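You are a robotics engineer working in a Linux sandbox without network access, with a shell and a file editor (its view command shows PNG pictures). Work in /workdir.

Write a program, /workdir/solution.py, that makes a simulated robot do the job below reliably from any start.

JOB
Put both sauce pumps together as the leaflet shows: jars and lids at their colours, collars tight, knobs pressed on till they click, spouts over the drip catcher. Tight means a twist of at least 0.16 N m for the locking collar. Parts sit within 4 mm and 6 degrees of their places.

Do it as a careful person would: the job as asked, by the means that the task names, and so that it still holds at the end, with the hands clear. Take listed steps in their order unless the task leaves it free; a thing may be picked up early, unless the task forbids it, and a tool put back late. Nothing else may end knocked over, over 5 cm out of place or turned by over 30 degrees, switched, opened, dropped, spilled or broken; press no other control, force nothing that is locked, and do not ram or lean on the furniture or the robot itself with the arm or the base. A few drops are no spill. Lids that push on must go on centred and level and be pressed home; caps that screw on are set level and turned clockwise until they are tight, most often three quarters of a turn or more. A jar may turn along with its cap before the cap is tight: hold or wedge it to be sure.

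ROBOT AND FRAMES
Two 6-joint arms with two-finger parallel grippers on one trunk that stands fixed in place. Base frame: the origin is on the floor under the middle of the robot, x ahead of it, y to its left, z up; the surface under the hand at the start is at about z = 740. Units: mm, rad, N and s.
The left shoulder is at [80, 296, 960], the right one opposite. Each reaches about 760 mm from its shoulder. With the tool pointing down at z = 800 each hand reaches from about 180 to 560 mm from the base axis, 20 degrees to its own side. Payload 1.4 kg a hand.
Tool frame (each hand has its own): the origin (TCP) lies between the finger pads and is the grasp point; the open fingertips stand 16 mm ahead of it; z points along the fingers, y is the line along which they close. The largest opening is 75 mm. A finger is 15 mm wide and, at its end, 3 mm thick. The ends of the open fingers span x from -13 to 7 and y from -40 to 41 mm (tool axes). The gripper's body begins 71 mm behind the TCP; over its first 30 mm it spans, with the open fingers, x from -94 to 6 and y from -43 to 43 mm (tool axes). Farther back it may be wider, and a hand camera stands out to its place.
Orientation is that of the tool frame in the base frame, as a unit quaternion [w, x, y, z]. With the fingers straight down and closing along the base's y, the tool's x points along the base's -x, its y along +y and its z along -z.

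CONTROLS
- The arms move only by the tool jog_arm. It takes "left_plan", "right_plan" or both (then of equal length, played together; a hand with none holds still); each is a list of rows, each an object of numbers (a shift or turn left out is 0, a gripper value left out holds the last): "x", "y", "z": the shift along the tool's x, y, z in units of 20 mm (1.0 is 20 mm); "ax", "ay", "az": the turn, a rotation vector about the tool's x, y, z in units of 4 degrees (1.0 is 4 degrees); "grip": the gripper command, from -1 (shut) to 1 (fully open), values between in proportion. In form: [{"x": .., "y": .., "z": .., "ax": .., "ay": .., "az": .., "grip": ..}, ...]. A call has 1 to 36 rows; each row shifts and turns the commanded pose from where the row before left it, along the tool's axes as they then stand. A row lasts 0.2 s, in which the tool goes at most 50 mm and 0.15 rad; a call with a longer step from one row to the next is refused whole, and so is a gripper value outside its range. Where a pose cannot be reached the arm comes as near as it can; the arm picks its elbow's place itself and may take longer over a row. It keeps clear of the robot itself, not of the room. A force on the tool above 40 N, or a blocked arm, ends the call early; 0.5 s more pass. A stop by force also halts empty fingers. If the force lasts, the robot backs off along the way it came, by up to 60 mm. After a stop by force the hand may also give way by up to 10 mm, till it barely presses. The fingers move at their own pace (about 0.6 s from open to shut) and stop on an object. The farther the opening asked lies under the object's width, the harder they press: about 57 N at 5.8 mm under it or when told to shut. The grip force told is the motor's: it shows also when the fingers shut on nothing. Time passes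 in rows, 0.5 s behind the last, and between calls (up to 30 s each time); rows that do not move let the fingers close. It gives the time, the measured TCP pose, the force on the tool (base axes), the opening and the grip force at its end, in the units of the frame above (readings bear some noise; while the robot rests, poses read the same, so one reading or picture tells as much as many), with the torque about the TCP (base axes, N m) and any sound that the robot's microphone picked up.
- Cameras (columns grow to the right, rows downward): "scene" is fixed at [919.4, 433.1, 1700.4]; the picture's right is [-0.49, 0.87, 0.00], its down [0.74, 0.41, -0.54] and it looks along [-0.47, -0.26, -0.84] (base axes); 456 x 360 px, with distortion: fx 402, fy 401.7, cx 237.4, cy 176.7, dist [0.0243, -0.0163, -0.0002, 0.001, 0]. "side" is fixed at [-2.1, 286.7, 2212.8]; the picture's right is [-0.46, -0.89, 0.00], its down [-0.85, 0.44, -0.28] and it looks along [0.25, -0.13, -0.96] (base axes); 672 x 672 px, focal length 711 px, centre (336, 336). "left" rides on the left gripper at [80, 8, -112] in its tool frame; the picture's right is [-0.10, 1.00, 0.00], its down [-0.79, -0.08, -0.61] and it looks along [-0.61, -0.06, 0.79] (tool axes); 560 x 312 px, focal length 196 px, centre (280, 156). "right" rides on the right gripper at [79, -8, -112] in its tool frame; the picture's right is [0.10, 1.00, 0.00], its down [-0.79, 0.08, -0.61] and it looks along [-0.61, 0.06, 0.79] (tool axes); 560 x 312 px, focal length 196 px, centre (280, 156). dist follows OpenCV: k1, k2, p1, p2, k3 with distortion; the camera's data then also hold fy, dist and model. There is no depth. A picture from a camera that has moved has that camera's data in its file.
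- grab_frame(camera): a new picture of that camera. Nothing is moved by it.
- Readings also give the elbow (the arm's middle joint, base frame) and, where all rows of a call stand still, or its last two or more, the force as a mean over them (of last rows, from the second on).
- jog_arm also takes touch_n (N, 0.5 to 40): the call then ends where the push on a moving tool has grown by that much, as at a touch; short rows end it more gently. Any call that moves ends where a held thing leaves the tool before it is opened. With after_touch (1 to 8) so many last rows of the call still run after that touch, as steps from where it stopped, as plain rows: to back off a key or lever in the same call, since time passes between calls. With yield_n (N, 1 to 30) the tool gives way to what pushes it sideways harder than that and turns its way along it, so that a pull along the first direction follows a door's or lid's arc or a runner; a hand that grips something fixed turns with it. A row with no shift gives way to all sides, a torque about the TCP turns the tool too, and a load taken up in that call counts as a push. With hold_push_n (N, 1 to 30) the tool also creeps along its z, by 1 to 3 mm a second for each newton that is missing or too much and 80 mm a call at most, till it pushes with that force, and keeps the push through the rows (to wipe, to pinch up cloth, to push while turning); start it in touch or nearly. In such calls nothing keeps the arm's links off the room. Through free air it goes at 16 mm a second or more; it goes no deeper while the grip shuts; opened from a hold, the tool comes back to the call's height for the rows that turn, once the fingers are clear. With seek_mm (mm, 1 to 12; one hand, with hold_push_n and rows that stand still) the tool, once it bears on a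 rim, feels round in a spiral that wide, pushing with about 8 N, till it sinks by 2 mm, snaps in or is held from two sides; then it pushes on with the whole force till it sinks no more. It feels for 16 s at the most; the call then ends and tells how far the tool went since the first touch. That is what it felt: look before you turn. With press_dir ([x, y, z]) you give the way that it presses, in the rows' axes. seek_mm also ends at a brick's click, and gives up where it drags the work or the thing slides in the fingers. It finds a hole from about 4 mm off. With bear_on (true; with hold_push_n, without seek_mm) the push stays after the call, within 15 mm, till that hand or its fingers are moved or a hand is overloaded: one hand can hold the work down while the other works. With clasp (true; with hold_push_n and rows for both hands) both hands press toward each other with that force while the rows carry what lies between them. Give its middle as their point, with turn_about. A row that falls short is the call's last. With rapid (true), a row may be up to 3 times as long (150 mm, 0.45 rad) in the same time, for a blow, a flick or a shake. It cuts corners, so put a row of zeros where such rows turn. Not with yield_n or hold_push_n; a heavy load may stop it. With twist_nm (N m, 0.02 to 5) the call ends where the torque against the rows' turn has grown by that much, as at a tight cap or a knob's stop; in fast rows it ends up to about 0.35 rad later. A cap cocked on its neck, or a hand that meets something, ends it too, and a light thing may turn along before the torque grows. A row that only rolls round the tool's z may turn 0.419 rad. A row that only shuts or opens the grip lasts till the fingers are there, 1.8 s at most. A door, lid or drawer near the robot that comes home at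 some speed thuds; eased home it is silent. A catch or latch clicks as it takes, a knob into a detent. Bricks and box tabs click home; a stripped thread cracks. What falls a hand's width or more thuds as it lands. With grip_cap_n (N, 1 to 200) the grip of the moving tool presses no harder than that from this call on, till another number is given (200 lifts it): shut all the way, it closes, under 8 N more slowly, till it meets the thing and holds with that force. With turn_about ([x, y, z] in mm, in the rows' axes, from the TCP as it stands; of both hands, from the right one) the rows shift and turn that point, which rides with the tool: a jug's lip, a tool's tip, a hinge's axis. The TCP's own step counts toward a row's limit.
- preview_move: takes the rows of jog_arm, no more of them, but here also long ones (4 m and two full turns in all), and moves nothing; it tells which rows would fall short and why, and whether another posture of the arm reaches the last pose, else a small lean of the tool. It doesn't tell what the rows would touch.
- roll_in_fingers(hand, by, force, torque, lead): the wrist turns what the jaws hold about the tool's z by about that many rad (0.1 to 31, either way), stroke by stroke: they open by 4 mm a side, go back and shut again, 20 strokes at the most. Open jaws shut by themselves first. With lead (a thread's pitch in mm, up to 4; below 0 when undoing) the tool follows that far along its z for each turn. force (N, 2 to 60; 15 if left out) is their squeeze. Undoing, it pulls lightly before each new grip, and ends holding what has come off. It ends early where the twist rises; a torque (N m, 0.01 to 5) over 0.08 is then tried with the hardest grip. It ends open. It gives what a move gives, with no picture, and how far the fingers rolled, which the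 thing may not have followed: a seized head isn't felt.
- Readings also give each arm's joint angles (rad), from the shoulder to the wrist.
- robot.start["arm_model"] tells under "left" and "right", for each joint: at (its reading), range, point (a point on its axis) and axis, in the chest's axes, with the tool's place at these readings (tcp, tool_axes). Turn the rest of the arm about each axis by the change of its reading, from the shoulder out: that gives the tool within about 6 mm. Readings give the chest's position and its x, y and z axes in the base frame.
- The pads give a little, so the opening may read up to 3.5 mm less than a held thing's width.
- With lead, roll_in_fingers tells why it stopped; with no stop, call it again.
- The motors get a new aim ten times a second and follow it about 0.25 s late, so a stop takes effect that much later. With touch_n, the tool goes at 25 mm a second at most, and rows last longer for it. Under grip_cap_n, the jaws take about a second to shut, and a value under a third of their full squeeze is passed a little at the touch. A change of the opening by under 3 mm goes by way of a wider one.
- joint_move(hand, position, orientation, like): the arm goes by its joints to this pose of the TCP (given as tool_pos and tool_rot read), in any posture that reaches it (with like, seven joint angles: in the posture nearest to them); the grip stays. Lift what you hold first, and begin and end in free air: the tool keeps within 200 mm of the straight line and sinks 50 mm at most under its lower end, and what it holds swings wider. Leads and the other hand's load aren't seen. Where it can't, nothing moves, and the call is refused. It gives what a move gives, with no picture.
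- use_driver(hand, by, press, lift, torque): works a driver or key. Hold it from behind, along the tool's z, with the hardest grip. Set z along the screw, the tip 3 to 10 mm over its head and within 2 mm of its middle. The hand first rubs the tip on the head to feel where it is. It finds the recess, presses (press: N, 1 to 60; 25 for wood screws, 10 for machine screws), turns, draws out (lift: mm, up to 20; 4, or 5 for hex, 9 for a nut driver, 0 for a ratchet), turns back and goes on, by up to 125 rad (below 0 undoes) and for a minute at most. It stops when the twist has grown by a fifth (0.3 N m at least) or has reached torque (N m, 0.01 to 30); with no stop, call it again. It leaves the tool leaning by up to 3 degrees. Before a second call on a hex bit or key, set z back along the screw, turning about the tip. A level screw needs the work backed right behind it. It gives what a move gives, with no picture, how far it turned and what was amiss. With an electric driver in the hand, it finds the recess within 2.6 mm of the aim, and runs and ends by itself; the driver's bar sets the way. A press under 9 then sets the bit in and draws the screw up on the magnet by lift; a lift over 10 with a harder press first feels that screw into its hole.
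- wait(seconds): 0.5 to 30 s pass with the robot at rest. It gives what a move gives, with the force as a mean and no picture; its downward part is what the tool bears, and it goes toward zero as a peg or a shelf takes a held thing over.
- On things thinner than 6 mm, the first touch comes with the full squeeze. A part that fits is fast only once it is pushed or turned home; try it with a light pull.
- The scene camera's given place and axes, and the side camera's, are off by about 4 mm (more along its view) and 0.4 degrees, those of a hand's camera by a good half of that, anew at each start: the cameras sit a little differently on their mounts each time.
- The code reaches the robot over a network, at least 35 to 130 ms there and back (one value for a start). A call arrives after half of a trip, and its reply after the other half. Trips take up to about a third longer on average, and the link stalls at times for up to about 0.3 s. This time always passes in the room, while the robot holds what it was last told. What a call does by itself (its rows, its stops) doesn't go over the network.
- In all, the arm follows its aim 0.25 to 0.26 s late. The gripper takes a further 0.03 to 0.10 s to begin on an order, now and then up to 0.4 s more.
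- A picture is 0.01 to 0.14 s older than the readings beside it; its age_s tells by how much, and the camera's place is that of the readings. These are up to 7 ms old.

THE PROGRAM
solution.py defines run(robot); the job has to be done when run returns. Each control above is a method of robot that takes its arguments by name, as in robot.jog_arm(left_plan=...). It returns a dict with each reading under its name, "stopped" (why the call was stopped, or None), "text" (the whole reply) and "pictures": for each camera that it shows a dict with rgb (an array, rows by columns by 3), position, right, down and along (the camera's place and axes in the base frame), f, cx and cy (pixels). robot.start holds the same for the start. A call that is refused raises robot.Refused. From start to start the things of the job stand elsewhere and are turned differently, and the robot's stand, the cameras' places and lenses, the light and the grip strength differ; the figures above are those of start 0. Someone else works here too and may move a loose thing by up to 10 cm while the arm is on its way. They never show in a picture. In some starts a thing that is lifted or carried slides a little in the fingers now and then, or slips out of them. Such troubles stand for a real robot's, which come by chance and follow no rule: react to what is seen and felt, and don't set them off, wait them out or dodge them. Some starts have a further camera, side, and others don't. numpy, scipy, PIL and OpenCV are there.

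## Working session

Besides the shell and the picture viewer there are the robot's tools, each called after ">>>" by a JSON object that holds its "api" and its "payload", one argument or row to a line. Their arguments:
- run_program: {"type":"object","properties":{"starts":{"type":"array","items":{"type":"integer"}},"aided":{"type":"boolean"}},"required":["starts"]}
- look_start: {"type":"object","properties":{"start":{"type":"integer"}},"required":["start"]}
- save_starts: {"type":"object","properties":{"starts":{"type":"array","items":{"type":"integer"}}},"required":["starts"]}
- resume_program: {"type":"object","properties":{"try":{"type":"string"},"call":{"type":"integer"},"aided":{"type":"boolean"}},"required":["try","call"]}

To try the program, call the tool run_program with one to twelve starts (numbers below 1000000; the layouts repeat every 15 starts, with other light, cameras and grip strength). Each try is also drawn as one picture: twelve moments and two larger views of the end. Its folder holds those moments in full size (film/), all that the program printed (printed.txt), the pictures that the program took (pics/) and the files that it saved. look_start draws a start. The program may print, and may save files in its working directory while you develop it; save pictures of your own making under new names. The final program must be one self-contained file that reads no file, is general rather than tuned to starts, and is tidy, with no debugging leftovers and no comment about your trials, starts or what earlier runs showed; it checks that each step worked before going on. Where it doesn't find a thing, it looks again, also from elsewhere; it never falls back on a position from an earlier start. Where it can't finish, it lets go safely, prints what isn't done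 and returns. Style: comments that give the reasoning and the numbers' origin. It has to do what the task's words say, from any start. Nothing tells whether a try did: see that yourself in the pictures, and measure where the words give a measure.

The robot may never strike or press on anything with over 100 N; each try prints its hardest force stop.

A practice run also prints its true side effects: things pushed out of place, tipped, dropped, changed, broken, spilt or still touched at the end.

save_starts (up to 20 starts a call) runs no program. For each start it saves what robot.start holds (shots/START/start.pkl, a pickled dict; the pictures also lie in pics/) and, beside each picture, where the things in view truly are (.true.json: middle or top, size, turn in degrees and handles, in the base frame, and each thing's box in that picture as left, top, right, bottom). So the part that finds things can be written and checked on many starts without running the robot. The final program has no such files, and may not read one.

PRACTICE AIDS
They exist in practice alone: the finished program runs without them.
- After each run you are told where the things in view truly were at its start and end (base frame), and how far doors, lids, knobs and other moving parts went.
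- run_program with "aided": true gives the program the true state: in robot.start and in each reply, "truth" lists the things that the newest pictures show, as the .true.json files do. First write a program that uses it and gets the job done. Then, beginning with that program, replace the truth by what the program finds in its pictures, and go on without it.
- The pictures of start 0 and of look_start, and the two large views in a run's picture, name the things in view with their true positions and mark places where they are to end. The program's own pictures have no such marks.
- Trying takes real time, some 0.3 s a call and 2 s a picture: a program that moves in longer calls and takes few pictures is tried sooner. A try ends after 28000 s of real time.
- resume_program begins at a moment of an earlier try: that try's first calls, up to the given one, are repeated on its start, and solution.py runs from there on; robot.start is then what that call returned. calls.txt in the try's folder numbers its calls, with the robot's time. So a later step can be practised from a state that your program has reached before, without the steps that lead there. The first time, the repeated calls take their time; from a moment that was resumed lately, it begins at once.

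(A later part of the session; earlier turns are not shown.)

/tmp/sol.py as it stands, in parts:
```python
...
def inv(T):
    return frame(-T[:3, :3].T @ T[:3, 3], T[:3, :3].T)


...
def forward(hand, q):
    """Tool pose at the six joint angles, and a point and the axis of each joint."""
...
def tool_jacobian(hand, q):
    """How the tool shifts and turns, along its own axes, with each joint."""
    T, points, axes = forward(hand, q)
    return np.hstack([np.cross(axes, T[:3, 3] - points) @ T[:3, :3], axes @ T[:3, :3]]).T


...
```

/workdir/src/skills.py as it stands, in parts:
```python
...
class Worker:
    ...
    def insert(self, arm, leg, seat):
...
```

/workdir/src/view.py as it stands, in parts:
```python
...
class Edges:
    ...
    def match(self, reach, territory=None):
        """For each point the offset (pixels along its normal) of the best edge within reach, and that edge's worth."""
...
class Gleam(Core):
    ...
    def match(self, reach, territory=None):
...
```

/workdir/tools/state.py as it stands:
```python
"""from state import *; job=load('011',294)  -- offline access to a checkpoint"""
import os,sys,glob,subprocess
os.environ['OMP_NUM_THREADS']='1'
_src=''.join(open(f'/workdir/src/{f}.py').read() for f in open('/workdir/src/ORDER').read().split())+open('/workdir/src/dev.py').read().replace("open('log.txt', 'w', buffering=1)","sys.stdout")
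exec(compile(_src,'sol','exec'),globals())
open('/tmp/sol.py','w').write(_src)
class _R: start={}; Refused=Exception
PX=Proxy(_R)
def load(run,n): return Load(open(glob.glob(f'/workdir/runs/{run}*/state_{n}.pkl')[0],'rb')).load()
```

```bash
cd /workdir; grep -h heard runs/*/log.txt | head; cat > /tmp/t.py <<'E'
import sys,re; sys.path.insert(0,'/workdir/tools')
from state import *
A=[];B=[]
for run in ('020','019','016'):
    L={}
    for l in open(glob.glob(f'/workdir/runs/{run}*/lags.txt')[0]):
        d=json.loads(l); L[d['n']]=d
    for l in open(glob.glob(f'/workdir/runs/{run}*/log.txt')[0]):
        n=l.split()[0]
        v=re.findall(r'\[([-\d\. ]+)\]',l)
        if run=='020' and re.match(r'\s*\d+\s+\d+ -?\d+ \[',l): d,F=L[int(n)-1],v[1]
        elif ' sank ' in l: d,F=L[int(n)],v[1]
        elif ' turn ' in l: d,F=L[int(n)],v[2]
        else: continue
        F=np.array(F.split(),float); q=np.array(d['q']); T=forward(d['hand'],q)[0]
        J=tool_jacobian(d['hand'],q); J[:3]/=1000
        M=-T[:3,:3]@np.linalg.inv(J).T[:3]*np.array(d['lag'])
        A.append(M);B.append(F)
A=np.vstack(A);B=np.hstack(B); k=np.linalg.lstsq(A[:,:5],B-A[:,5]*10,rcond=None)[0]; print(k,np.std(B),np.std(B-A@np.r_[k,10]))
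E
python3 /tmp/t.py
```

```text
 581  951    << jog_arm {'heard': 'snap'}
[ 37.5  32.1   7.9 -41.2 -22.5] 3.361561795403423 2.090540322544619
```

```bash
cd /workdir; ls; wc -l src/*.py; cat build.py
```

```text
build.py
dev.json
exp
pics
runs
shots
solution.py
src
start0
tools
view
   177 src/arm.py
    80 src/dev.py
    42 src/explore_lib.py
    81 src/filter.py
   193 src/find.py
    73 src/grips.py
    86 src/hand.py
    59 src/job.py
   195 src/kin.py
    84 src/parts.py
   254 src/plan.py
    61 src/seats.py
   139 src/shape.py
   281 src/skills.py
   290 src/view.py
   173 src/world.py
    42 src/x1.py
    69 src/x2.py
    59 src/x3.py
  2438 total
#!/usr/bin/env python3
"""build.py final | build.py key=value ... (dev build; values are json)"""
import sys,json,re
src=''.join(open(f'/workdir/src/{f}.py').read() for f in open('/workdir/src/ORDER').read().split())
if sys.argv[1:]==['final']:
    src=''.join(l for l in src.splitlines(True) if not re.match(r'\s*(note|mark|trace)\(',l))
else:
    src="import os\nos.environ['OMP_NUM_THREADS']=os.environ['OPENBLAS_NUM_THREADS']='1'\n"+src+open('/workdir/src/dev.py').read()
    json.dump({k:json.loads(v) for k,v in (a.split('=',1) for a in sys.argv[1:])},open('/workdir/dev.json','w'))
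compile(src,'solution.py','exec'); open('/workdir/solution.py','w').write(src); print(len(src.splitlines()),'lines')
```

```bash
cd /workdir; cat src/kin.py src/filter.py src/shape.py
```

```text
import math
import numpy as np
import cv2

UP = np.array([0.0, 0.0, 1.0])


def unit(v):
    v = np.asarray(v, float)
    return v / np.linalg.norm(v)


def rot(vector):
    """Rotation matrix of a rotation vector (rad)."""
    return cv2.Rodrigues(np.asarray(vector, float).reshape(3))[0]


def rotvec(R):
    """Rotation vector (rad) of a rotation matrix."""
    w = np.array([R[2, 1] - R[1, 2], R[0, 2] - R[2, 0], R[1, 0] - R[0, 1]]) / 2
    s = np.linalg.norm(w)
    if s < 1e-3 and np.trace(R) > 1:
        return w
    return cv2.Rodrigues(np.ascontiguousarray(R))[0].ravel()


def rot_x(deg):
    return rot([math.radians(deg), 0, 0])


def rot_y(deg):
    return rot([0, math.radians(deg), 0])


def rot_z(deg):
    return rot([0, 0, math.radians(deg)])


def frame(p=(0, 0, 0), R=None):
    """4 x 4 pose from a position and a rotation matrix."""
    T = np.eye(4)
    T[:3, 3] = p
    if R is not None:
        T[:3, :3] = R
    return T


def inv(T):
    return frame(-T[:3, :3].T @ T[:3, 3], T[:3, :3].T)


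def apply(T, points):
    return np.asarray(points, float) @ T[:3, :3].T + T[:3, 3]


def shifted(T, v):
    return frame(T[:3, 3] + v, T[:3, :3])


def nudge(T, step):
    """The pose T shifted (mm) and turned (rad) along its own axes."""
    return T @ frame(step[:3], rot(step[3:]))


def gap(A, B):
    """The step for which nudge(A, step) is B."""
    D = inv(A) @ B
    return np.concatenate([D[:3, 3], rotvec(D[:3, :3])])


def length(step):
    """The size of a step in mm; a turn counts as at the arm's usual 340 mm a rad."""
    return max(np.linalg.norm(step[:3]), 340 * np.linalg.norm(step[3:]))


def adjoint(T):
    """Takes a small step along the axes of T to the same step along the axes that T is given in."""
    R = T[:3, :3]
    A = np.zeros((6, 6))
    A[:3, :3] = A[3:, 3:] = R
    A[:3, 3:] = np.cross(T[:3, 3], R.T).T
    return A


def between(A, B, part):
    """The pose that part of the way from A to B."""
    return nudge(A, gap(A, B) * part)


def nearest_rotation(M):
    U, _, Vt = np.linalg.svd(M)
    return U @ np.diag([1, 1, np.linalg.det(U @ Vt)]) @ Vt


def quat_to_matrix(q):
    w, x, y, z = unit(q)
    return np.array([[1 - 2 * (y * y + z * z), 2 * (x * y - w * z), 2 * (x * z + w * y)],
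                     [2 * (x * y + w * z), 1 - 2 * (x * x + z * z), 2 * (y * z - w * x)],
                     [2 * (x * z - w * y), 2 * (y * z + w * x), 1 - 2 * (x * x + y * y)]])


def matrix_to_quat(R):
    v = rotvec(R)
    a = np.linalg.norm(v)
    return [math.cos(a / 2), *(v * (math.sin(a / 2) / a if a > 1e-9 else 0.5))]


def wrap(deg):
    return (deg + 180) % 360 - 180


DOWN = np.diag([-1.0, 1.0, -1.0])  # fingers straight down, camera on the robot's side

# Link lengths read off robot.start["arm_model"]; both arms are alike, and angles are used in the left arm's sense.
SIDE = {'left': 1.0, 'right': -1.0}
SHOULDER_OFF, UPPER, FORE, FORE_BEND = 20.0, 264.0, math.hypot(245, 60), math.atan2(60, 245)
WRIST, TCP_IN_WRIST = 74.0, np.array([44.0, 0.0, 166.3])
Q_LOW = np.array([-2.58, -1.536, 0.035, -1.536, 0.035, -2.059])
Q_HIGH = np.array([2.58, 2.059, 3.054, 1.536, 3.107, 2.059])


def arm_base(hand):
    return np.array([60.0, 300.0 * SIDE[hand], 960.0])


def forward(hand, q):
    """Tool pose at the six joint angles, and a point and the axis of each joint."""
    c, s = math.cos(q[0]), math.sin(q[0])
    out, side = np.array([c, -s, 0.0]), np.array([s, c, 0.0])
    base = arm_base(hand)
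    shoulder = base + SHOULDER_OFF * out
    elbow = shoulder + UPPER * (math.sin(q[1]) * out + math.cos(q[1]) * UP)
    a = q[1] + q[2] - math.pi / 2 - FORE_BEND
    knuckle = elbow + FORE * (math.cos(a) * out - math.sin(a) * UP)
    pitch = q[1] + q[2] + q[3] - math.pi
    down = -math.sin(pitch) * out - math.cos(pitch) * UP
    ahead = math.cos(pitch) * out - math.sin(pitch) * UP
    wrist = knuckle + WRIST * down
    b = q[4] - math.pi / 2
    z = math.cos(b) * down + math.sin(b) * side
    y0 = math.cos(b) * side - math.sin(b) * down
    x = -math.cos(q[5]) * ahead - math.sin(q[5]) * y0
    y = math.cos(q[5]) * y0 - math.sin(q[5]) * ahead
    R = np.array([x, y, z]).T
    return (frame(wrist + R @ TCP_IN_WRIST, R), np.array([base, shoulder, elbow, knuckle, wrist, wrist]),
            np.array([-UP, side, side, side, ahead, -z]))


def inverse(hand, T):
    """Joint angles (elbow up) for a tool pose, or for a stack of them. Too far a pose gets the stretched arm."""
    x, y, z = T[..., :3, 0], T[..., :3, 1], T[..., :3, 2]
    w = T[..., :3, 3] - TCP_IN_WRIST[0] * x - TCP_IN_WRIST[2] * z - arm_base(hand)
    q0 = -np.arctan2(w[..., 1], w[..., 0])
    c, s = np.cos(q0), np.sin(q0)
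    pitch = np.arctan2(s * z[..., 1] - c * z[..., 0], -z[..., 2])
    b = np.arcsin(np.clip(s * z[..., 0] + c * z[..., 1], -1, 1))
    r = np.hypot(w[..., 0], w[..., 1]) - SHOULDER_OFF + WRIST * np.sin(pitch)
    h = w[..., 2] + WRIST * np.cos(pitch)
    d = np.clip(np.hypot(r, h), 30, UPPER + FORE - 1e-6)
    q1 = np.arctan2(r, h) - np.arccos((UPPER ** 2 + d * d - FORE ** 2) / (2 * UPPER * d))
    q2 = math.pi + FORE_BEND - np.arccos((UPPER ** 2 + FORE ** 2 - d * d) / (2 * UPPER * FORE))
    ahead = np.stack([np.cos(pitch) * c, -np.cos(pitch) * s, -np.sin(pitch)], -1)
    q5 = np.arctan2(-(ahead * y).sum(-1), -(ahead * x).sum(-1))
    return np.stack([q0, q1, q2, pitch + math.pi - q1 - q2, b + math.pi / 2, q5], -1)


def joint_room(q):
    """Angle (rad) left to the nearest joint stop or to the stretched elbow; negative where out of reach."""
    return np.minimum(np.minimum(q - Q_LOW, Q_HIGH - q).min(-1), (q[..., 2] - FORE_BEND - 0.25) / 2)


def swing(hand, A, B, pace=44.0):
    """Tool poses from A to B with the joints turning evenly, no farther apart than a row can go."""
    a, b = inverse(hand, A), inverse(hand, B)
    poses = [forward(hand, a + (b - a) * k / 8)[0] for k in range(9)]
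    n = math.ceil(8 * max(length(gap(P, Q)) for P, Q in zip(poses, poses[1:])) / pace - 0.01)
    return [forward(hand, a + (b - a) * (k + 1) / n)[0] for k in range(n)]


def tool_jacobian(hand, q):
    """How the tool shifts and turns, along its own axes, with each joint."""
    T, points, axes = forward(hand, q)
    return np.hstack([np.cross(axes, T[:3, 3] - points) @ T[:3, :3], axes @ T[:3, :3]]).T


def gravity_torque(hand, q):
    """Torque (N m) of the links' weight about each joint, from rough masses (kg) at the links' middles."""
    T, points, axes = forward(hand, q)
    masses = [((points[2] + points[3]) / 2, 1.0, 3), (points[4], 0.8, 4), (apply(T, [-40, 0, -100]), 0.9, 6),
              ((points[1] + points[2]) / 2, 1.2, 2)]
    torque = np.zeros(6)
    for at, mass, joints in masses:
        arm = at - points[:joints]
        torque[:joints] += 9.8e-3 * mass * (axes[:joints, 1] * arm[:, 0] - axes[:joints, 0] * arm[:, 1])
    return torque


# ---------------------------------------------------------------- keeping track of what is uncertain

class Node:
    """A pose that is refined by nudges along its own axes."""

    def __init__(self, T):
        self.T = T

    def correct(self, step):
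        self.T = nudge(self.T, step)


ORIGIN = Node(np.eye(4))


def variances(mm, deg):
    """Covariance of a nudge from its spreads; each is one number or three."""
    return np.diag(np.concatenate([np.ones(3) * mm, np.ones(3) * np.radians(deg)]) ** 2 + 1e-10)


class Filter:
    """One Kalman filter over the arms' errors, the cameras' mounts, the pictures' poses and the things' poses. As it
    knows how their errors go together, a look at the work makes the hand's place against that work exact, even
    though neither is known well in the room. An error is written as terms: pairs of a member and a matrix."""

    def __init__(self):
        self.index, self.P = {}, np.zeros((0, 0))

    def matrix(self, terms, size=6):
        J = np.zeros((size, len(self.P)))
        for member, D in terms:
            if member in self.index:
                J[:, self.index[member]] += D
        return J

    def put(self, member, terms, noise):
        """From now on the member's error is that of the terms, plus fresh noise."""
        J = self.matrix(terms, len(noise))
        shared = J @ self.P
        own = shared @ J.T + noise
        if member not in self.index:
            self.index[member] = len(self.P) + np.arange(len(noise))
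            self.P = np.pad(self.P, (0, len(noise)))
        at = self.index[member]
        self.P[at, :J.shape[1]], self.P[:J.shape[1], at] = shared, shared.T
        self.P[np.ix_(at, at)] = (own + own.T) / 2

    def loosen(self, member, noise):
        self.put(member, [(member, np.eye(len(noise)))], noise)

    def drop(self, member):
        keep = np.ones(len(self.P), bool)
        keep[self.index.pop(member, [])] = False
        self.P = self.P[np.ix_(keep, keep)]
        self.index = {m: np.cumsum(keep)[at] - 1 for m, at in self.index.items()}

    def covariance(self, terms):
        J = self.matrix(terms)
        C = J @ self.P @ J.T
        return (C + C.T) / 2 + variances(0.01, 0.003)

    def relation(self, a, b):
        """The pose of node b in the frame of node a, and its covariance."""
        T = inv(a.T) @ b.T
        return T, self.covariance([(b, np.eye(6)), (a, -adjoint(inv(T)))])

    def observe(self, a, b, T, information, pull=np.zeros(6)):
        """Takes in that b has the pose T in the frame of a. It is done thrice over, as the first steps are large."""
        step = np.zeros(len(self.P))
        for _ in range(3):
            A, B = [nudge(n.T, step[self.index[n]]) if n in self.index else n.T for n in (a, b)]
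            J = self.matrix([(b, np.eye(6)), (a, -adjoint(inv(B) @ A))])
            shared = self.P @ J.T
            gain = shared @ np.linalg.inv(np.eye(6) + information @ J @ shared)
            step = gain @ (information @ (gap(inv(A) @ B, T) + J @ step) + pull)
        self.P -= gain @ information @ shared.T
        self.P = (self.P + self.P.T) / 2
        for member, at in self.index.items():
            member.correct(step[at])


# ---------------------------------------------------------------- shapes

def prism(x, y, half_x, half_y, z0, z1, corner=0.0):
    """An upright box with rounded corners."""
    return (x, y, half_x, half_y, z0, z1, corner)


def disc(x, y, radius, z0, z1):
    return prism(x, y, radius, radius, z0, z1, radius)


def prism_distance(prisms, p):
    """Signed distance of the points p to the nearest of the prisms."""
    x, y, hx, hy, z0, z1, r = prisms.T[:, :, None]
    dx, dy = np.abs(p[:, 0] - x) - (hx - r), np.abs(p[:, 1] - y) - (hy - r)
    side = np.hypot(np.maximum(dx, 0), np.maximum(dy, 0)) + np.minimum(np.maximum(dx, dy), 0) - r
    dz = np.maximum(z0 - p[:, 2], p[:, 2] - z1)
    return (np.hypot(np.maximum(side, 0), np.maximum(dz, 0)) + np.minimum(np.maximum(side, dz), 0)).min(0)


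def bar_distance(p, a, b, radius):
    a, b = np.asarray(a, float), np.asarray(b, float)
    t = np.clip((p - a) @ (b - a) / max((b - a) @ (b - a), 1e-9), 0, 1)
    return np.linalg.norm(p - a - t[:, None] * (b - a), axis=1) - radius


def spread(a, b, step):
    """Evenly spaced points between a and b, short of both ends."""
    a, b = np.array(a, float), np.array(b, float)
    n = max(1, round(np.linalg.norm(b - a) / step))
    return a + (b - a) * ((np.arange(n) + 0.5) / n)[:, None]


class Shape:
    """A part as prisms less hollows, plus round bars. It gives distances (for sight lines and for the room that the
    hand needs) and the edges that a camera can see of it."""

    def __init__(self, solid, hollow=(), bars=(), lines=(), step=2.0, slack=0.0, core=None, tube=None):
        self.core, self.tube = core, tube  # further cues for a fit, see Core and Gleam
        self.slack = slack  # mm by which its seen edges may stray, as on a coil of wire
        self.solid = np.array(solid, float).reshape(-1, 7)
        self.hollow = np.array(hollow, float).reshape(-1, 7) + [0, 0, 0, 0, -0.01, 0.01, 0]
        # A hollow that reaches a face is cut well through it.
        for h in self.hollow:
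            for k, way in ((4, -1), (5, 1)):
                if prism_distance(self.solid, np.array([[h[0] + h[2] - 0.1, h[1], h[k] + 0.3 * way]]))[0] > 0:
                    h[k] += 60 * way
        self.bars = [(np.array(a, float), np.array(b, float), r) for a, b, r in bars]
        rows = []  # point, direction, radius: an edge has radius 0, else the point is on the axis of something round

        def line(a, b, radius=0.0):
            rows.extend([*p, *unit(np.subtract(b, a)), radius] for p in spread(a, b, step))

        for x, y, hx, hy, z0, z1, r in list(solid) + list(hollow):
            corners = [(x + sx * (hx - r), y + sy * (hy - r)) for sx, sy in ((1, 1), (-1, 1), (-1, -1), (1, -1))]
            for k, c in enumerate(corners):
                if k == 0 or hx > r:
                    line((*c, z0), (*c, z1), r)
                n, out = corners[(k + 1) % 4], r * rot_z(90 * k + 90)[:2, 0]
                for z in (z0, z1):
                    if c != n:
                        line((*(c + out), z), (*(n + out), z))
                    if r:
                        for a in spread([k * math.pi / 2], [(k + 1) * math.pi / 2], min(step / r, 0.3))[:, 0]:
                            rows.append([c[0] + r * math.cos(a), c[1] + r * math.sin(a), z, -math.sin(a), math.cos(a), 0, 0])
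        for a, b, r in self.bars:
            if (a != b).any():
                line(a, b, r)
        for a, b in lines:
            line(a, b)
        self.rows = np.array(rows, float).reshape(-1, 7)
        ends = [(x + s * hx, y + s * hy, z) for x, y, hx, hy, z0, z1, r in solid for s, z in ((-1, z0), (1, z1))]
        ends += [p + s * r for a, b, r in self.bars for p in (a, b) for s in (-1, 1)]
        self.low, self.high = np.min(ends, 0), np.max(ends, 0)
        self.middle, self.radius = (self.low + self.high) / 2, np.linalg.norm(self.high - self.low) / 2

    def distance(self, p):
        d = prism_distance(self.solid, p) if len(self.solid) else np.full(len(p), 1e3)
        if len(self.hollow):
            d = np.maximum(d, -prism_distance(self.hollow, p))
        for bar in self.bars:
            d = np.minimum(d, bar_distance(p, *bar))
        return d

    def surface(self, step):
        """Points all over its surface, about step apart: those of a grid that lie near, drawn on to it."""
        axes = [np.linspace(a - 0.1, b + 0.1, math.ceil((b - a) / step) + 1) for a, b in zip(self.low, self.high)]
        p = np.stack(np.meshgrid(*axes), -1).reshape(-1, 3)
        p = p[np.abs(self.distance(p)) < 0.6 * step]
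        slope = np.stack([self.distance(p + e) - self.distance(p - e) for e in 0.05 * np.eye(3)], 1)
        p = p - self.distance(p)[:, None] * slope / (np.linalg.norm(slope, axis=1, keepdims=True) + 1e-9)
        p = np.vstack([p, self.rows[self.rows[:, 6] == 0, :3]])
        return p[np.abs(self.distance(p)) < 0.5]

    def blocks(self, p, eye, margin=-0.25):
        """Which of the points p it hides from the eye; the rays are walked in steps of the free distance."""
        ray = eye - p
        length = np.linalg.norm(ray, axis=1)
        ray = ray / length[:, None]
        safe = np.where(np.abs(ray) < 1e-9, 1e-9, ray)
        a, b = (self.low - 3 - p) / safe, (self.high + 3 - p) / safe
        t, end = np.maximum(np.minimum(a, b).max(1), 0.8), np.minimum(np.maximum(a, b).min(1), length)
        hidden = np.zeros(len(p), bool)
        live = np.flatnonzero(t < end)
        while len(live):
            d = self.distance(p[live] + t[live, None] * ray[live]) - margin
            hidden[live[d < 0]] = True
            t[live] += np.maximum(d, 1.0 + 0.02 * t[live])
            live = live[(d >= 0) & (t[live] < end[live])]
        return hidden

    def outline(self, eye):
        """Points and directions of all edges, and of the outlines of round pieces as seen from the eye."""
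        sharp, round_ = self.rows[self.rows[:, 6] == 0], self.rows[self.rows[:, 6] > 0]
        points, along = [sharp[:, :3]], [sharp[:, 3:6]]
        c, t, r = round_[:, :3], round_[:, 3:6], round_[:, 6:]
        to_eye = eye - c
        to_eye -= (to_eye * t).sum(1, keepdims=True) * t
        far = np.maximum(np.linalg.norm(to_eye, axis=1, keepdims=True), 1e-6)
        cos = np.minimum(r / far, 1)
        for s in (-1, 1):
            points.append(c + r * (cos * to_eye + s * np.sqrt(1 - cos ** 2) * np.cross(t, to_eye)) / far)
            along.append(t)
        for a, b, r in self.bars:
            if (a == b).all():
                w, cos = unit(eye - a), r / np.linalg.norm(eye - a)
                u = unit(np.cross(w, [0.31, 0.83, 0.07]))
                angle = np.linspace(0, 2 * math.pi, 32, endpoint=False)[:, None]
                out = np.cos(angle) * u + np.sin(angle) * np.cross(w, u)
                points.append(a + r * (cos * w + math.sqrt(1 - cos ** 2) * out))
                along.append(np.cross(w, out))
        return np.vstack(points), np.vstack(along)

    def visible(self, points, eye):
        ok = np.abs(self.distance(points)) < 0.35
        ok[ok] = ~self.blocks(points[ok], eye)
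        return ok
```

```bash
cd /workdir; cat src/view.py src/hand.py
```

```text
# ---------------------------------------------------------------- pictures and edge fitting

GAMMA = 1.5


def lookup(image, uv):
    """Bilinear samples of a float image at points of any array shape (..., 2)."""
    flat = np.ascontiguousarray(uv, np.float32).reshape(-1, uv.shape[-2], 2)
    out = cv2.remap(image, flat, None, cv2.INTER_LINEAR, borderMode=cv2.BORDER_REPLICATE)
    return out.reshape(uv.shape[:-1] + image.shape[2:])


def ramp(value, low, high):
    return np.clip((value - low) / (high - low), 0, 1).astype(np.float32)


def camera_pose(data):
    return frame(data['position'], nearest_rotation(np.array([data['right'], data['down'], data['along']]).T))


class Picture(Node):
    """One picture of a hand camera, with its edges."""

    def __init__(self, data):
        self.rgb = np.asarray(data['rgb'])
        self.f = float(data['f'])
        self.centre = np.array([data['cx'] - 0.5, data['cy'] - 0.5])  # pixel indices count from the first one's middle
        super().__init__(camera_pose(data))
        self.height, self.width = self.rgb.shape[:2]
        self.covered = np.zeros(self.rgb.shape[:2], bool)
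        # Edges are placed on the light's own scale, where blur is even-handed, and then scaled by the brightness
        # round about, so that the edges of black parts count as well.
        level = self.rgb.astype(np.float32) / 128 + 0.03
        tone = cv2.GaussianBlur(level ** GAMMA, (0, 0), 0.6)
        gain = 64 / GAMMA * cv2.GaussianBlur(tone, (0, 0), 4) ** (0.5 / GAMMA - 1)
        self.gx = cv2.Scharr(tone, cv2.CV_32F, 1, 0, scale=1 / 32) * gain
        self.gy = cv2.Scharr(tone, cv2.CV_32F, 0, 1, scale=1 / 32) * gain
        self.fields, self.tints = {}, {}

    def project(self, p):
        return p[..., :2] / np.maximum(p[..., 2:], 1.0) * self.f + self.centre

    def rays(self, uv):
        xy = (np.asarray(uv, float) - self.centre) / self.f
        return np.concatenate([xy, np.ones(xy.shape[:-1] + (1,))], -1)

    def shows(self, p, border=2):
        uv = self.project(p)
        ok = (p[:, 2] > 20) & (uv.min(1) > border) & (uv[:, 0] < self.width - 1 - border) & (uv[:, 1] < self.height - 1 - border)
        at = np.rint(uv[ok]).astype(int)
        ok[ok] = ~self.covered[at[:, 1], at[:, 0]]
        return ok

    def field(self, blur):
        """Thin edges as (cos, sin) of twice their normal's angle. Clutter of all directions averages to zero in it."""
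        if not self.fields:
            xx, yy, xy = [(a * b).sum(2) / 3 for a, b in ((self.gx, self.gx), (self.gy, self.gy), (self.gx, self.gy))]
            strength = np.sqrt(xx + yy)
            thin = np.maximum(strength - cv2.GaussianBlur(strength, (0, 0), 1.6) - 0.15, 0)
            scale = thin / (thin + 1.2) / (xx + yy + 1e-6) * ~self.covered
            self.fields[0] = np.dstack([(xx - yy) * scale, 2 * xy * scale]).astype(np.float32)
        if blur not in self.fields:
            self.fields[blur] = cv2.GaussianBlur(self.fields[0], (0, 0), blur) * np.float32(math.hypot(1, blur / 0.8))
        return self.fields[blur]

    def tint(self, name, blur=0):
        """How much each pixel has a tint, from 0 to 1. Steel and white parts are like the table in hue, so 'grey' is
        whatever is busy or black, and 'bright' is a narrow band that is lighter than what lies round it."""
        tints = self.tints
        if not tints:
            r, g, b = cv2.GaussianBlur(self.rgb, (0, 0), 0.8).astype(np.float32).transpose(2, 0, 1) + 8
            top = np.maximum(np.maximum(r, g), b)
            tints['red', 0] = ramp((r - np.maximum(g, b)) / top, 0.3, 0.5)
            tints['yellow', 0] = ramp((np.minimum(r, g) - b) / top, 0.3, 0.45)
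            tints['green', 0] = ramp((g - r) / top, 0.15, 0.27) * ramp((g - b) / top, -0.1, -0.03)
            plain = 1 - cv2.dilate(np.maximum(tints['red', 0], tints['yellow', 0]), np.ones((5, 5)))
            tints['black', 0] = ramp(top / np.percentile(top[~self.covered], 55), 0.72, 0.5) * plain
            # The green channel is used, where the mat is about as light as the table.
            busy = cv2.GaussianBlur(np.hypot(self.gx[..., 1], self.gy[..., 1]), (0, 0), 1.5)
            tints['grey', 0] = np.maximum(ramp(busy, 1.3, 4) * plain, tints['black', 0])
            floor = cv2.morphologyEx(g, cv2.MORPH_OPEN, cv2.getStructuringElement(cv2.MORPH_ELLIPSE, (13, 13)))
            tints['bright', 0] = ramp(g / floor, 1.05, 1.6) * plain
        if (name, blur) not in tints:
            tints[name, blur] = cv2.GaussianBlur(tints[name, 0], (0, 0), blur)
        return tints[name, blur]


class Edges:
    """The edges of a shape that a picture should show if the shape has the pose T in the camera's frame."""

    def __init__(self, picture, shape, T, others=(), most=500):
        self.picture = picture
        eye = inv(T)[:3, 3]
        p, t = shape.outline(eye)
        ok = picture.shows(apply(T, p))
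        ok[ok] = shape.visible(p[ok], eye)
        for other, U in others:
            if ok.any():
                ok[ok] = ~other.blocks(apply(inv(U) @ T, p[ok]), inv(U)[:3, 3], 0.3)
        self.index = np.flatnonzero(ok)
        self.slack = shape.slack * picture.f / np.linalg.norm(eye)
        if len(self.index) > most:
            self.index = self.index[np.linspace(0, len(self.index) - 1, most).astype(int)]
        self.p, self.t = p[self.index], t[self.index]
        self.place(T)

    def place(self, T):
        """Sets the pixels, their normals, their weights and how they move with a nudge of T."""
        pic, R = self.picture, T[:3, :3]
        c = apply(T, self.p)
        z = np.maximum(c[:, 2], 1.0)
        D = np.zeros((len(c), 2, 3))
        D[:, 0, 0] = D[:, 1, 1] = pic.f / z
        D[:, :, 2] = -pic.f * c[:, :2] / z[:, None] ** 2
        D = D @ R
        self.uv = pic.project(c)
        self.J = np.concatenate([D, np.cross(self.p[:, None, :], D)], 2)
        d = np.einsum('nij,nj->ni', D, self.t)
        length = np.linalg.norm(d, axis=1) + 1e-9
        self.normal = np.stack([-d[:, 1], d[:, 0]], 1) / length[:, None]
        self.across = np.einsum('ni,nij->nj', self.normal, self.J)
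        self.weight = np.minimum(length * z / pic.f, 1.0)  # an edge seen end-on counts for little
        self.double = np.stack([self.normal[:, 0] ** 2 - self.normal[:, 1] ** 2, 2 * self.normal.prod(1)], 1)

    def moved(self, steps):
        return (np.float32(steps) @ np.float32(self.J.reshape(-1, 6).T)).reshape(len(steps), -1, 2) + np.float32(self.uv)

    def scores(self, steps, blur):
        """Summed agreement with the picture's edges after each of the nudges."""
        seen = lookup(self.picture.field(blur), self.moved(steps))
        return seen.reshape(len(steps), -1) @ (self.double * self.weight[:, None]).ravel().astype(np.float32)

    def territory(self):
        """How far each point may look to either side before an edge belongs to a parallel neighbour."""
        n, uv = self.normal.astype(np.float32), self.uv.astype(np.float32)
        t = n[:, ::-1] * np.float32([1, -1])
        across, along = n @ uv.T - (n * uv).sum(1)[:, None], t @ uv.T - (t * uv).sum(1)[:, None]
        near = (np.abs(along) < np.minimum(3 * np.abs(across), 4)) & (np.abs(n @ n.T) > 0.9) & (np.abs(across) > 0.8)
        return (np.where(near & (across < 0), across / 2, -99).max(1), np.where(near & (across > 0), across / 2, 99).min(1))

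    def match(self, reach, territory=None):
        """For each point the offset (pixels along its normal) of the best edge within reach, and that edge's worth."""
        s = np.arange(-reach - 1, reach + 1.01, 0.5)
        at = self.uv[:, None, :] + s[None, :, None] * self.normal[:, None, :]
        gx, gy = lookup(self.picture.gx, at), lookup(self.picture.gy, at)
        nx, ny = self.normal[:, 0, None, None], self.normal[:, 1, None, None]
        across = np.sqrt(((gx * nx + gy * ny) ** 2).mean(2))
        whole = np.sqrt((gx * gx + gy * gy).mean(2)) + 1e-6
        mid = across[:, 1:-1]
        peak = (mid >= across[:, :-2]) & (mid > across[:, 2:])
        if territory is not None:
            peak &= (s[1:-1] > territory[0][:, None] - 0.25) & (s[1:-1] < territory[1][:, None] + 0.25)
        worth = peak * mid ** 2 / (mid ** 2 + 6) * (mid / whole[:, 1:-1]) ** 6
        k = (worth * mid ** 0.3 * np.exp(-0.5 * (s[1:-1] / reach * 1.5) ** 2)).argmax(1)
        n = np.arange(len(k))
        a, b, c = across[n, k], across[n, k + 1], across[n, k + 2]
        return s[k + 1] + 0.25 * np.clip((a - c) / np.minimum(a - 2 * b + c, -1e-6), -1, 1), worth[n, k]


class Core(Edges):
    """Points inside a see-through shape, where the picture should be busy. They guide the search and no more."""

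    tint = 'grey'

    def __init__(self, picture, points, along, T, others):
        ok = picture.shows(apply(T, points))
        for other, U in others:
            ok[ok] = ~other.blocks(apply(inv(U) @ T, points[ok]), inv(U)[:3, 3], 0.3)
        self.picture, self.p, self.t = picture, points[ok], along[ok]
        self.place(T)

    def scores(self, steps, blur):
        return lookup(self.picture.tint(self.tint, max(blur, 1.4)), self.moved(steps)) @ np.float32(self.weight)


class Gleam(Core):
    """The bright band along a polished tube. The tube's outline mirrors the table and is hard to see, but the
    ceiling is mirrored where the surface faces half way between the eye and straight up."""

    tint = 'bright'

    def __init__(self, picture, points, along, radius, T, others):
        to_eye = inv(T)[:3, 3] - points
        up = (picture.T @ T)[2, :3]
        facing = to_eye / np.linalg.norm(to_eye, axis=1, keepdims=True) + up
        facing -= (facing * along).sum(1, keepdims=True) * along
        lit = (np.abs(along @ up) < 0.75) & (np.linalg.norm(facing, axis=1) > 0.3)
        points = points + radius * facing / (np.linalg.norm(facing, axis=1, keepdims=True) + 1e-9)
        super().__init__(picture, points[lit], along[lit], T, others)
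        self.width = radius * picture.f / np.linalg.norm(to_eye, axis=1).mean()
        self.slack = 0.15 * self.width

    def match(self, reach, territory=None):
        s = np.arange(-reach - 0.5, reach + 0.51, 0.5)
        wide = np.arange(-math.ceil(reach + 1.6 * self.width), math.ceil(reach + 1.6 * self.width) + 0.1, 0.5)
        light = lookup(np.float32(self.picture.rgb[..., 1]), self.uv[:, None] + wide[:, None] * self.normal[:, None]) + 8
        inner, outer = [np.exp(-0.5 * ((wide[:, None] - s) / (k * self.width)) ** 2) for k in (0.35, 0.9)]
        rise = (light @ (inner / inner.sum(0))) / (light @ (outer / outer.sum(0))) - 1
        k, n = rise[:, 1:-1].argmax(1), np.arange(len(rise))
        a, b, c = rise[n, k], rise[n, k + 1], rise[n, k + 2]
        worth = (b >= np.maximum(a, c)) * ramp(b, 0.02, 0.12)
        return s[k + 1] + 0.25 * np.clip((a - c) / np.minimum(a - 2 * b + c, -1e-6), -1, 1), worth


def cues(picture, shape, T, others, most):
    """All that one picture should show of a shape."""
    found = [Edges(picture, shape, T, others, most // 2 if shape.tube else most)]
    if shape.tube:
        found.append(Gleam(picture, *shape.tube, T, others))
    if shape.core:
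        found.append(Core(picture, *shape.core, T, others))
    return [cue for cue in found if len(cue.p) >= 10]


class Fit:
    """Where a shape is, from a guess T and that guess's covariance. A view is a picture, the pose of T's frame in
    that camera's frame, and the other shapes with their poses there."""

    def __init__(self, views, shape, T, covariance, draws=1500):
        self.views, self.shape = views, shape
        self.T, self.score, self.count = T, 0.0, 0.0
        self.guess, self.prior = T, np.linalg.inv(covariance)
        self.search(covariance, draws)
        self.refine()

    def search(self, covariance, draws):
        """Coarse to fine: draw nudges, keep the best few, draw again round them, until they agree within a pixel."""
        root = np.linalg.cholesky(covariance)
        random = np.random.default_rng(0)
        for _ in range(2):
            most = 160 if len(self.views) == 1 else 90
            edges = [e for picture, C, others in self.views for e in cues(picture, self.shape, C @ self.T, others, most)]
            if not edges:
                return
            offset = gap(self.guess, self.T)
            steps = random.standard_normal((draws, 6)) @ root.T
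            steps[0] = 0
            across = np.vstack([e.across for e in edges])
            for round_ in range(7):
                scatter = math.sqrt(np.mean((across @ np.cov(steps.T) * across).sum(1)))
                if scatter < 0.6:
                    break
                blur = 0.7 if scatter < 2.5 else 1.4 if scatter < 7 else 2.8
                total = steps + offset
                worth = agreement(edges, steps, blur) - 0.003 * ((total @ self.prior) * total).sum(1)
                best = steps[np.argsort(-worth)[:24]]
                width = 0.4 * np.linalg.cholesky(np.cov(best.T) + 0.01 * np.cov(steps.T) + 1e-4 * covariance)
                steps = np.vstack([best, np.repeat(best, 16, 0) + random.standard_normal((384, 6)) @ width.T])
                if round_ >= 3:
                    steps = np.vstack([best[:1], best[0] + 0.7 * (steps - steps.mean(0))])
            self.T = nudge(self.T, steps[0])
            if np.abs(across @ steps[0]).max() < 6:
                return
            root, draws = root * 0.35, 400

    def refine(self):
        """Least squares on the nearest edges, with less and less patience for those far off."""
        most = 500 if len(self.views) == 1 else 250
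        self.seen = [(cue, C) for picture, C, others in self.views
                     for cue in cues(picture, self.shape, C @ self.T, others, most) if type(cue) is not Core]
        if not self.seen:
            return
        territory = [e.territory() for e, _ in self.seen]
        slack = np.hstack([np.full(len(e.p), e.slack) for e, _ in self.seen])
        for reach in (2.5, 2, 1.5, 1.5, 1.5):
            off, worth = np.hstack([e.match(reach + round(2 * e.slack) / 2, t if reach < 2.5 else None)
                                    for (e, _), t in zip(self.seen, territory)])
            A, weight = np.vstack([e.across for e, _ in self.seen]), np.hstack([e.weight for e, _ in self.seen])
            step = np.zeros(6)
            for _ in range(3):
                w = weight * worth / (1 + ((off - A @ step) / (0.4 * reach + 1.5 * slack)) ** 2) ** 2
                # Neighbouring points err alike (bevels, blur), so a whole part is trusted like 40 points of 0.5 pixel.
                w *= min(0.4, 40 * len(self.views) / max(w.sum(), 1)) / (0.5 + slack) ** 2
                H, g = (A.T * w) @ A, (A.T * w) @ off
                step = np.linalg.solve(H + self.prior, g - self.prior @ gap(self.guess, self.T))
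            self.T = nudge(self.T, step)
            for e, C in self.seen:
                e.place(C @ self.T)
        self.information, self.pull = H, g - H @ step
        self.found = worth * np.exp(-0.5 * ((off - A @ step) / (0.8 + slack)) ** 2)
        self.count = float(weight.sum())
        self.score = float(weight @ self.found) / self.count
        self.surprise = math.sqrt(gap(self.guess, self.T) @ self.prior @ gap(self.guess, self.T))


def agreement(edges, steps, blur):
    """Mean agreement of several pictures' edges with the shape's after each of the nudges."""
    return sum(e.scores(steps, blur) for e in edges) / sum(e.weight.sum() for e in edges)


# ---------------------------------------------------------------- the hand's own shape

# A finger in the tool's frame, traced in the hand camera's pictures: at each z its thickness and its far edge. Its
# near face is flat.
FINGER_Z = np.array([-57.0, -46, -36, -20, -4, 8, 14, 16])
FINGER_THICK = np.array([25.0, 23.3, 18.8, 11.8, 6.8, 5.0, 3.8, 3.2])
FINGER_FAR = np.array([-94.0, -92, -63, -39, -24, -16, -10.5, -8])
FINGER_NEAR, FINGER_TIP = 6.0, 16.0


def finger_points():
    """Points on one finger, from its pad outward, each with the room that it is to keep: little at the tip."""
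    points = []
    for z in (16, 13, 9, 5, 0, -6, -13, -20, -28, -37, -46, -57, -66):
        far, thick, room = np.interp(z, FINGER_Z, FINGER_FAR), np.interp(z, FINGER_Z, FINGER_THICK), 1.2 + 0.06 * (16 - z)
        for x in np.linspace(far, FINGER_NEAR, math.ceil((FINGER_NEAR - far) / (3.5 + 0.09 * (16 - z))) + 1):
            points += [(x, y, z, room) for y in np.linspace(room, max(thick, room), 2 + (thick > 12))]
    return np.array(points)


def body_points():
    """The same for the gripper's body (a box), the motor, the camera and its stalk (round bars)."""
    box = np.stack(np.meshgrid(np.linspace(-92, 4, 9), np.linspace(-42, 42, 8), np.linspace(-100, -62, 4)), -1)
    points = [(*p, 9) for p in box.reshape(-1, 3) if abs(p[0] + 44) > 45 or abs(p[1]) > 40 or p[2] > -63]
    for a, b, radius in (((-44, 0, -100), (-44, 0, -190), 44), ((86, -16, -120), (86, 16, -120), 30), ((80, 0, -127), (0, 0, -127), 22)):
        points += [(*p, radius) for p in spread(a, b, 15)]
    return np.array(points)


FINGER_POINTS, BODY_POINTS = finger_points(), body_points()
# The corners that come lowest when the tool is tilted, with their room.
HAND_CORNERS = np.array([(x, s * y, z, room) for s in (-1, 1) for x, y, z, room in (
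    (6, 12, 16, 1.2), (-8, 12, 16, 1.2), (-16, 12, 8, 1.7), (-92, 42, -46, 5), (-92, 42, -62, 9), (86, 16, -120, 30))])


def hand_points(opening):
    """Points on the whole hand (tool axes), with their room in a fourth column."""
    finger = FINGER_POINTS + [0, opening / 2, 0, 0]
    return np.vstack([finger, finger * [1, -1, 1, 1], BODY_POINTS])


def finger_lines(opening):
    """The three edges of each finger that the camera sees: near outer, near inner and far inner."""
    near, inner = np.full(8, FINGER_NEAR), np.full(8, opening / 2 + 0.8)
    return np.array([[np.stack([x, side * y, FINGER_Z], 1) for x, y in
                      ((near, inner + FINGER_THICK - 1.6), (near, inner), (FINGER_FAR, inner))] for side in (-1, 1)])


def hand_mask(picture, mount, opening):
    """The pixels that the hand itself covers."""
    mask = np.zeros((picture.height, picture.width), np.uint8)
    for finger in finger_lines(opening):
        uv = picture.project(apply(inv(mount), finger))
        for k in range(7):
            cv2.fillConvexPoly(mask, cv2.convexHull(np.rint(uv[:, k:k + 2].reshape(-1, 2) * 8).astype(np.int32)), 1, shift=3)
    rack = picture.project(apply(inv(mount), [(6, -68, -58), (6, 68, -58)]))
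    cv2.fillConvexPoly(mask, np.int32([*rack, *(rack[::-1] + [0, picture.height])]), 1)
    return cv2.dilate(mask, np.ones((5, 5), np.uint8)) > 0


class Fingers:
    """The fingers' outline as a shape to fit: it tells where the camera truly sits on the hand."""

    slack, core, tube = 0.0, None, None

    def __init__(self, opening):
        # The edges that stand out against the room, as traced: (z, outer y beyond the pad) and (z, far x).
        outer = [(14, 3.0), (8, 4.2), (-4, 6.05), (-20, 11), (-36, 18), (-48, 23), (-57, 24.2)]
        far = [(13, -10.5), (6, -17), (-4, -23.9), (-16, -31.2), (-28, -39), (-40, -48)]
        pieces = []
        for s in (-1, 1):
            lines = [[(FINGER_NEAR, s * (opening / 2 + y), z) for z, y in outer],
                     [(5.8, s * (opening / 2 + y), FINGER_TIP) for y in (1.3, 2.3)]]
            if opening > 25:
                lines.append([(x, s * (opening / 2 + 0.78), z) for z, x in far])
            pieces += [(np.array(a), np.array(b)) for line in lines for a, b in zip(line, line[1:])]
        self.points = np.array([a + (b - a) * (k + 0.5) / 4 for a, b in pieces for k in range(4)])
        self.along = np.array([unit(b - a) for a, b in pieces for _ in range(4)])

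    def outline(self, eye):
        return self.points, self.along

    def visible(self, points, eye):
        return np.ones(len(points), bool)
```

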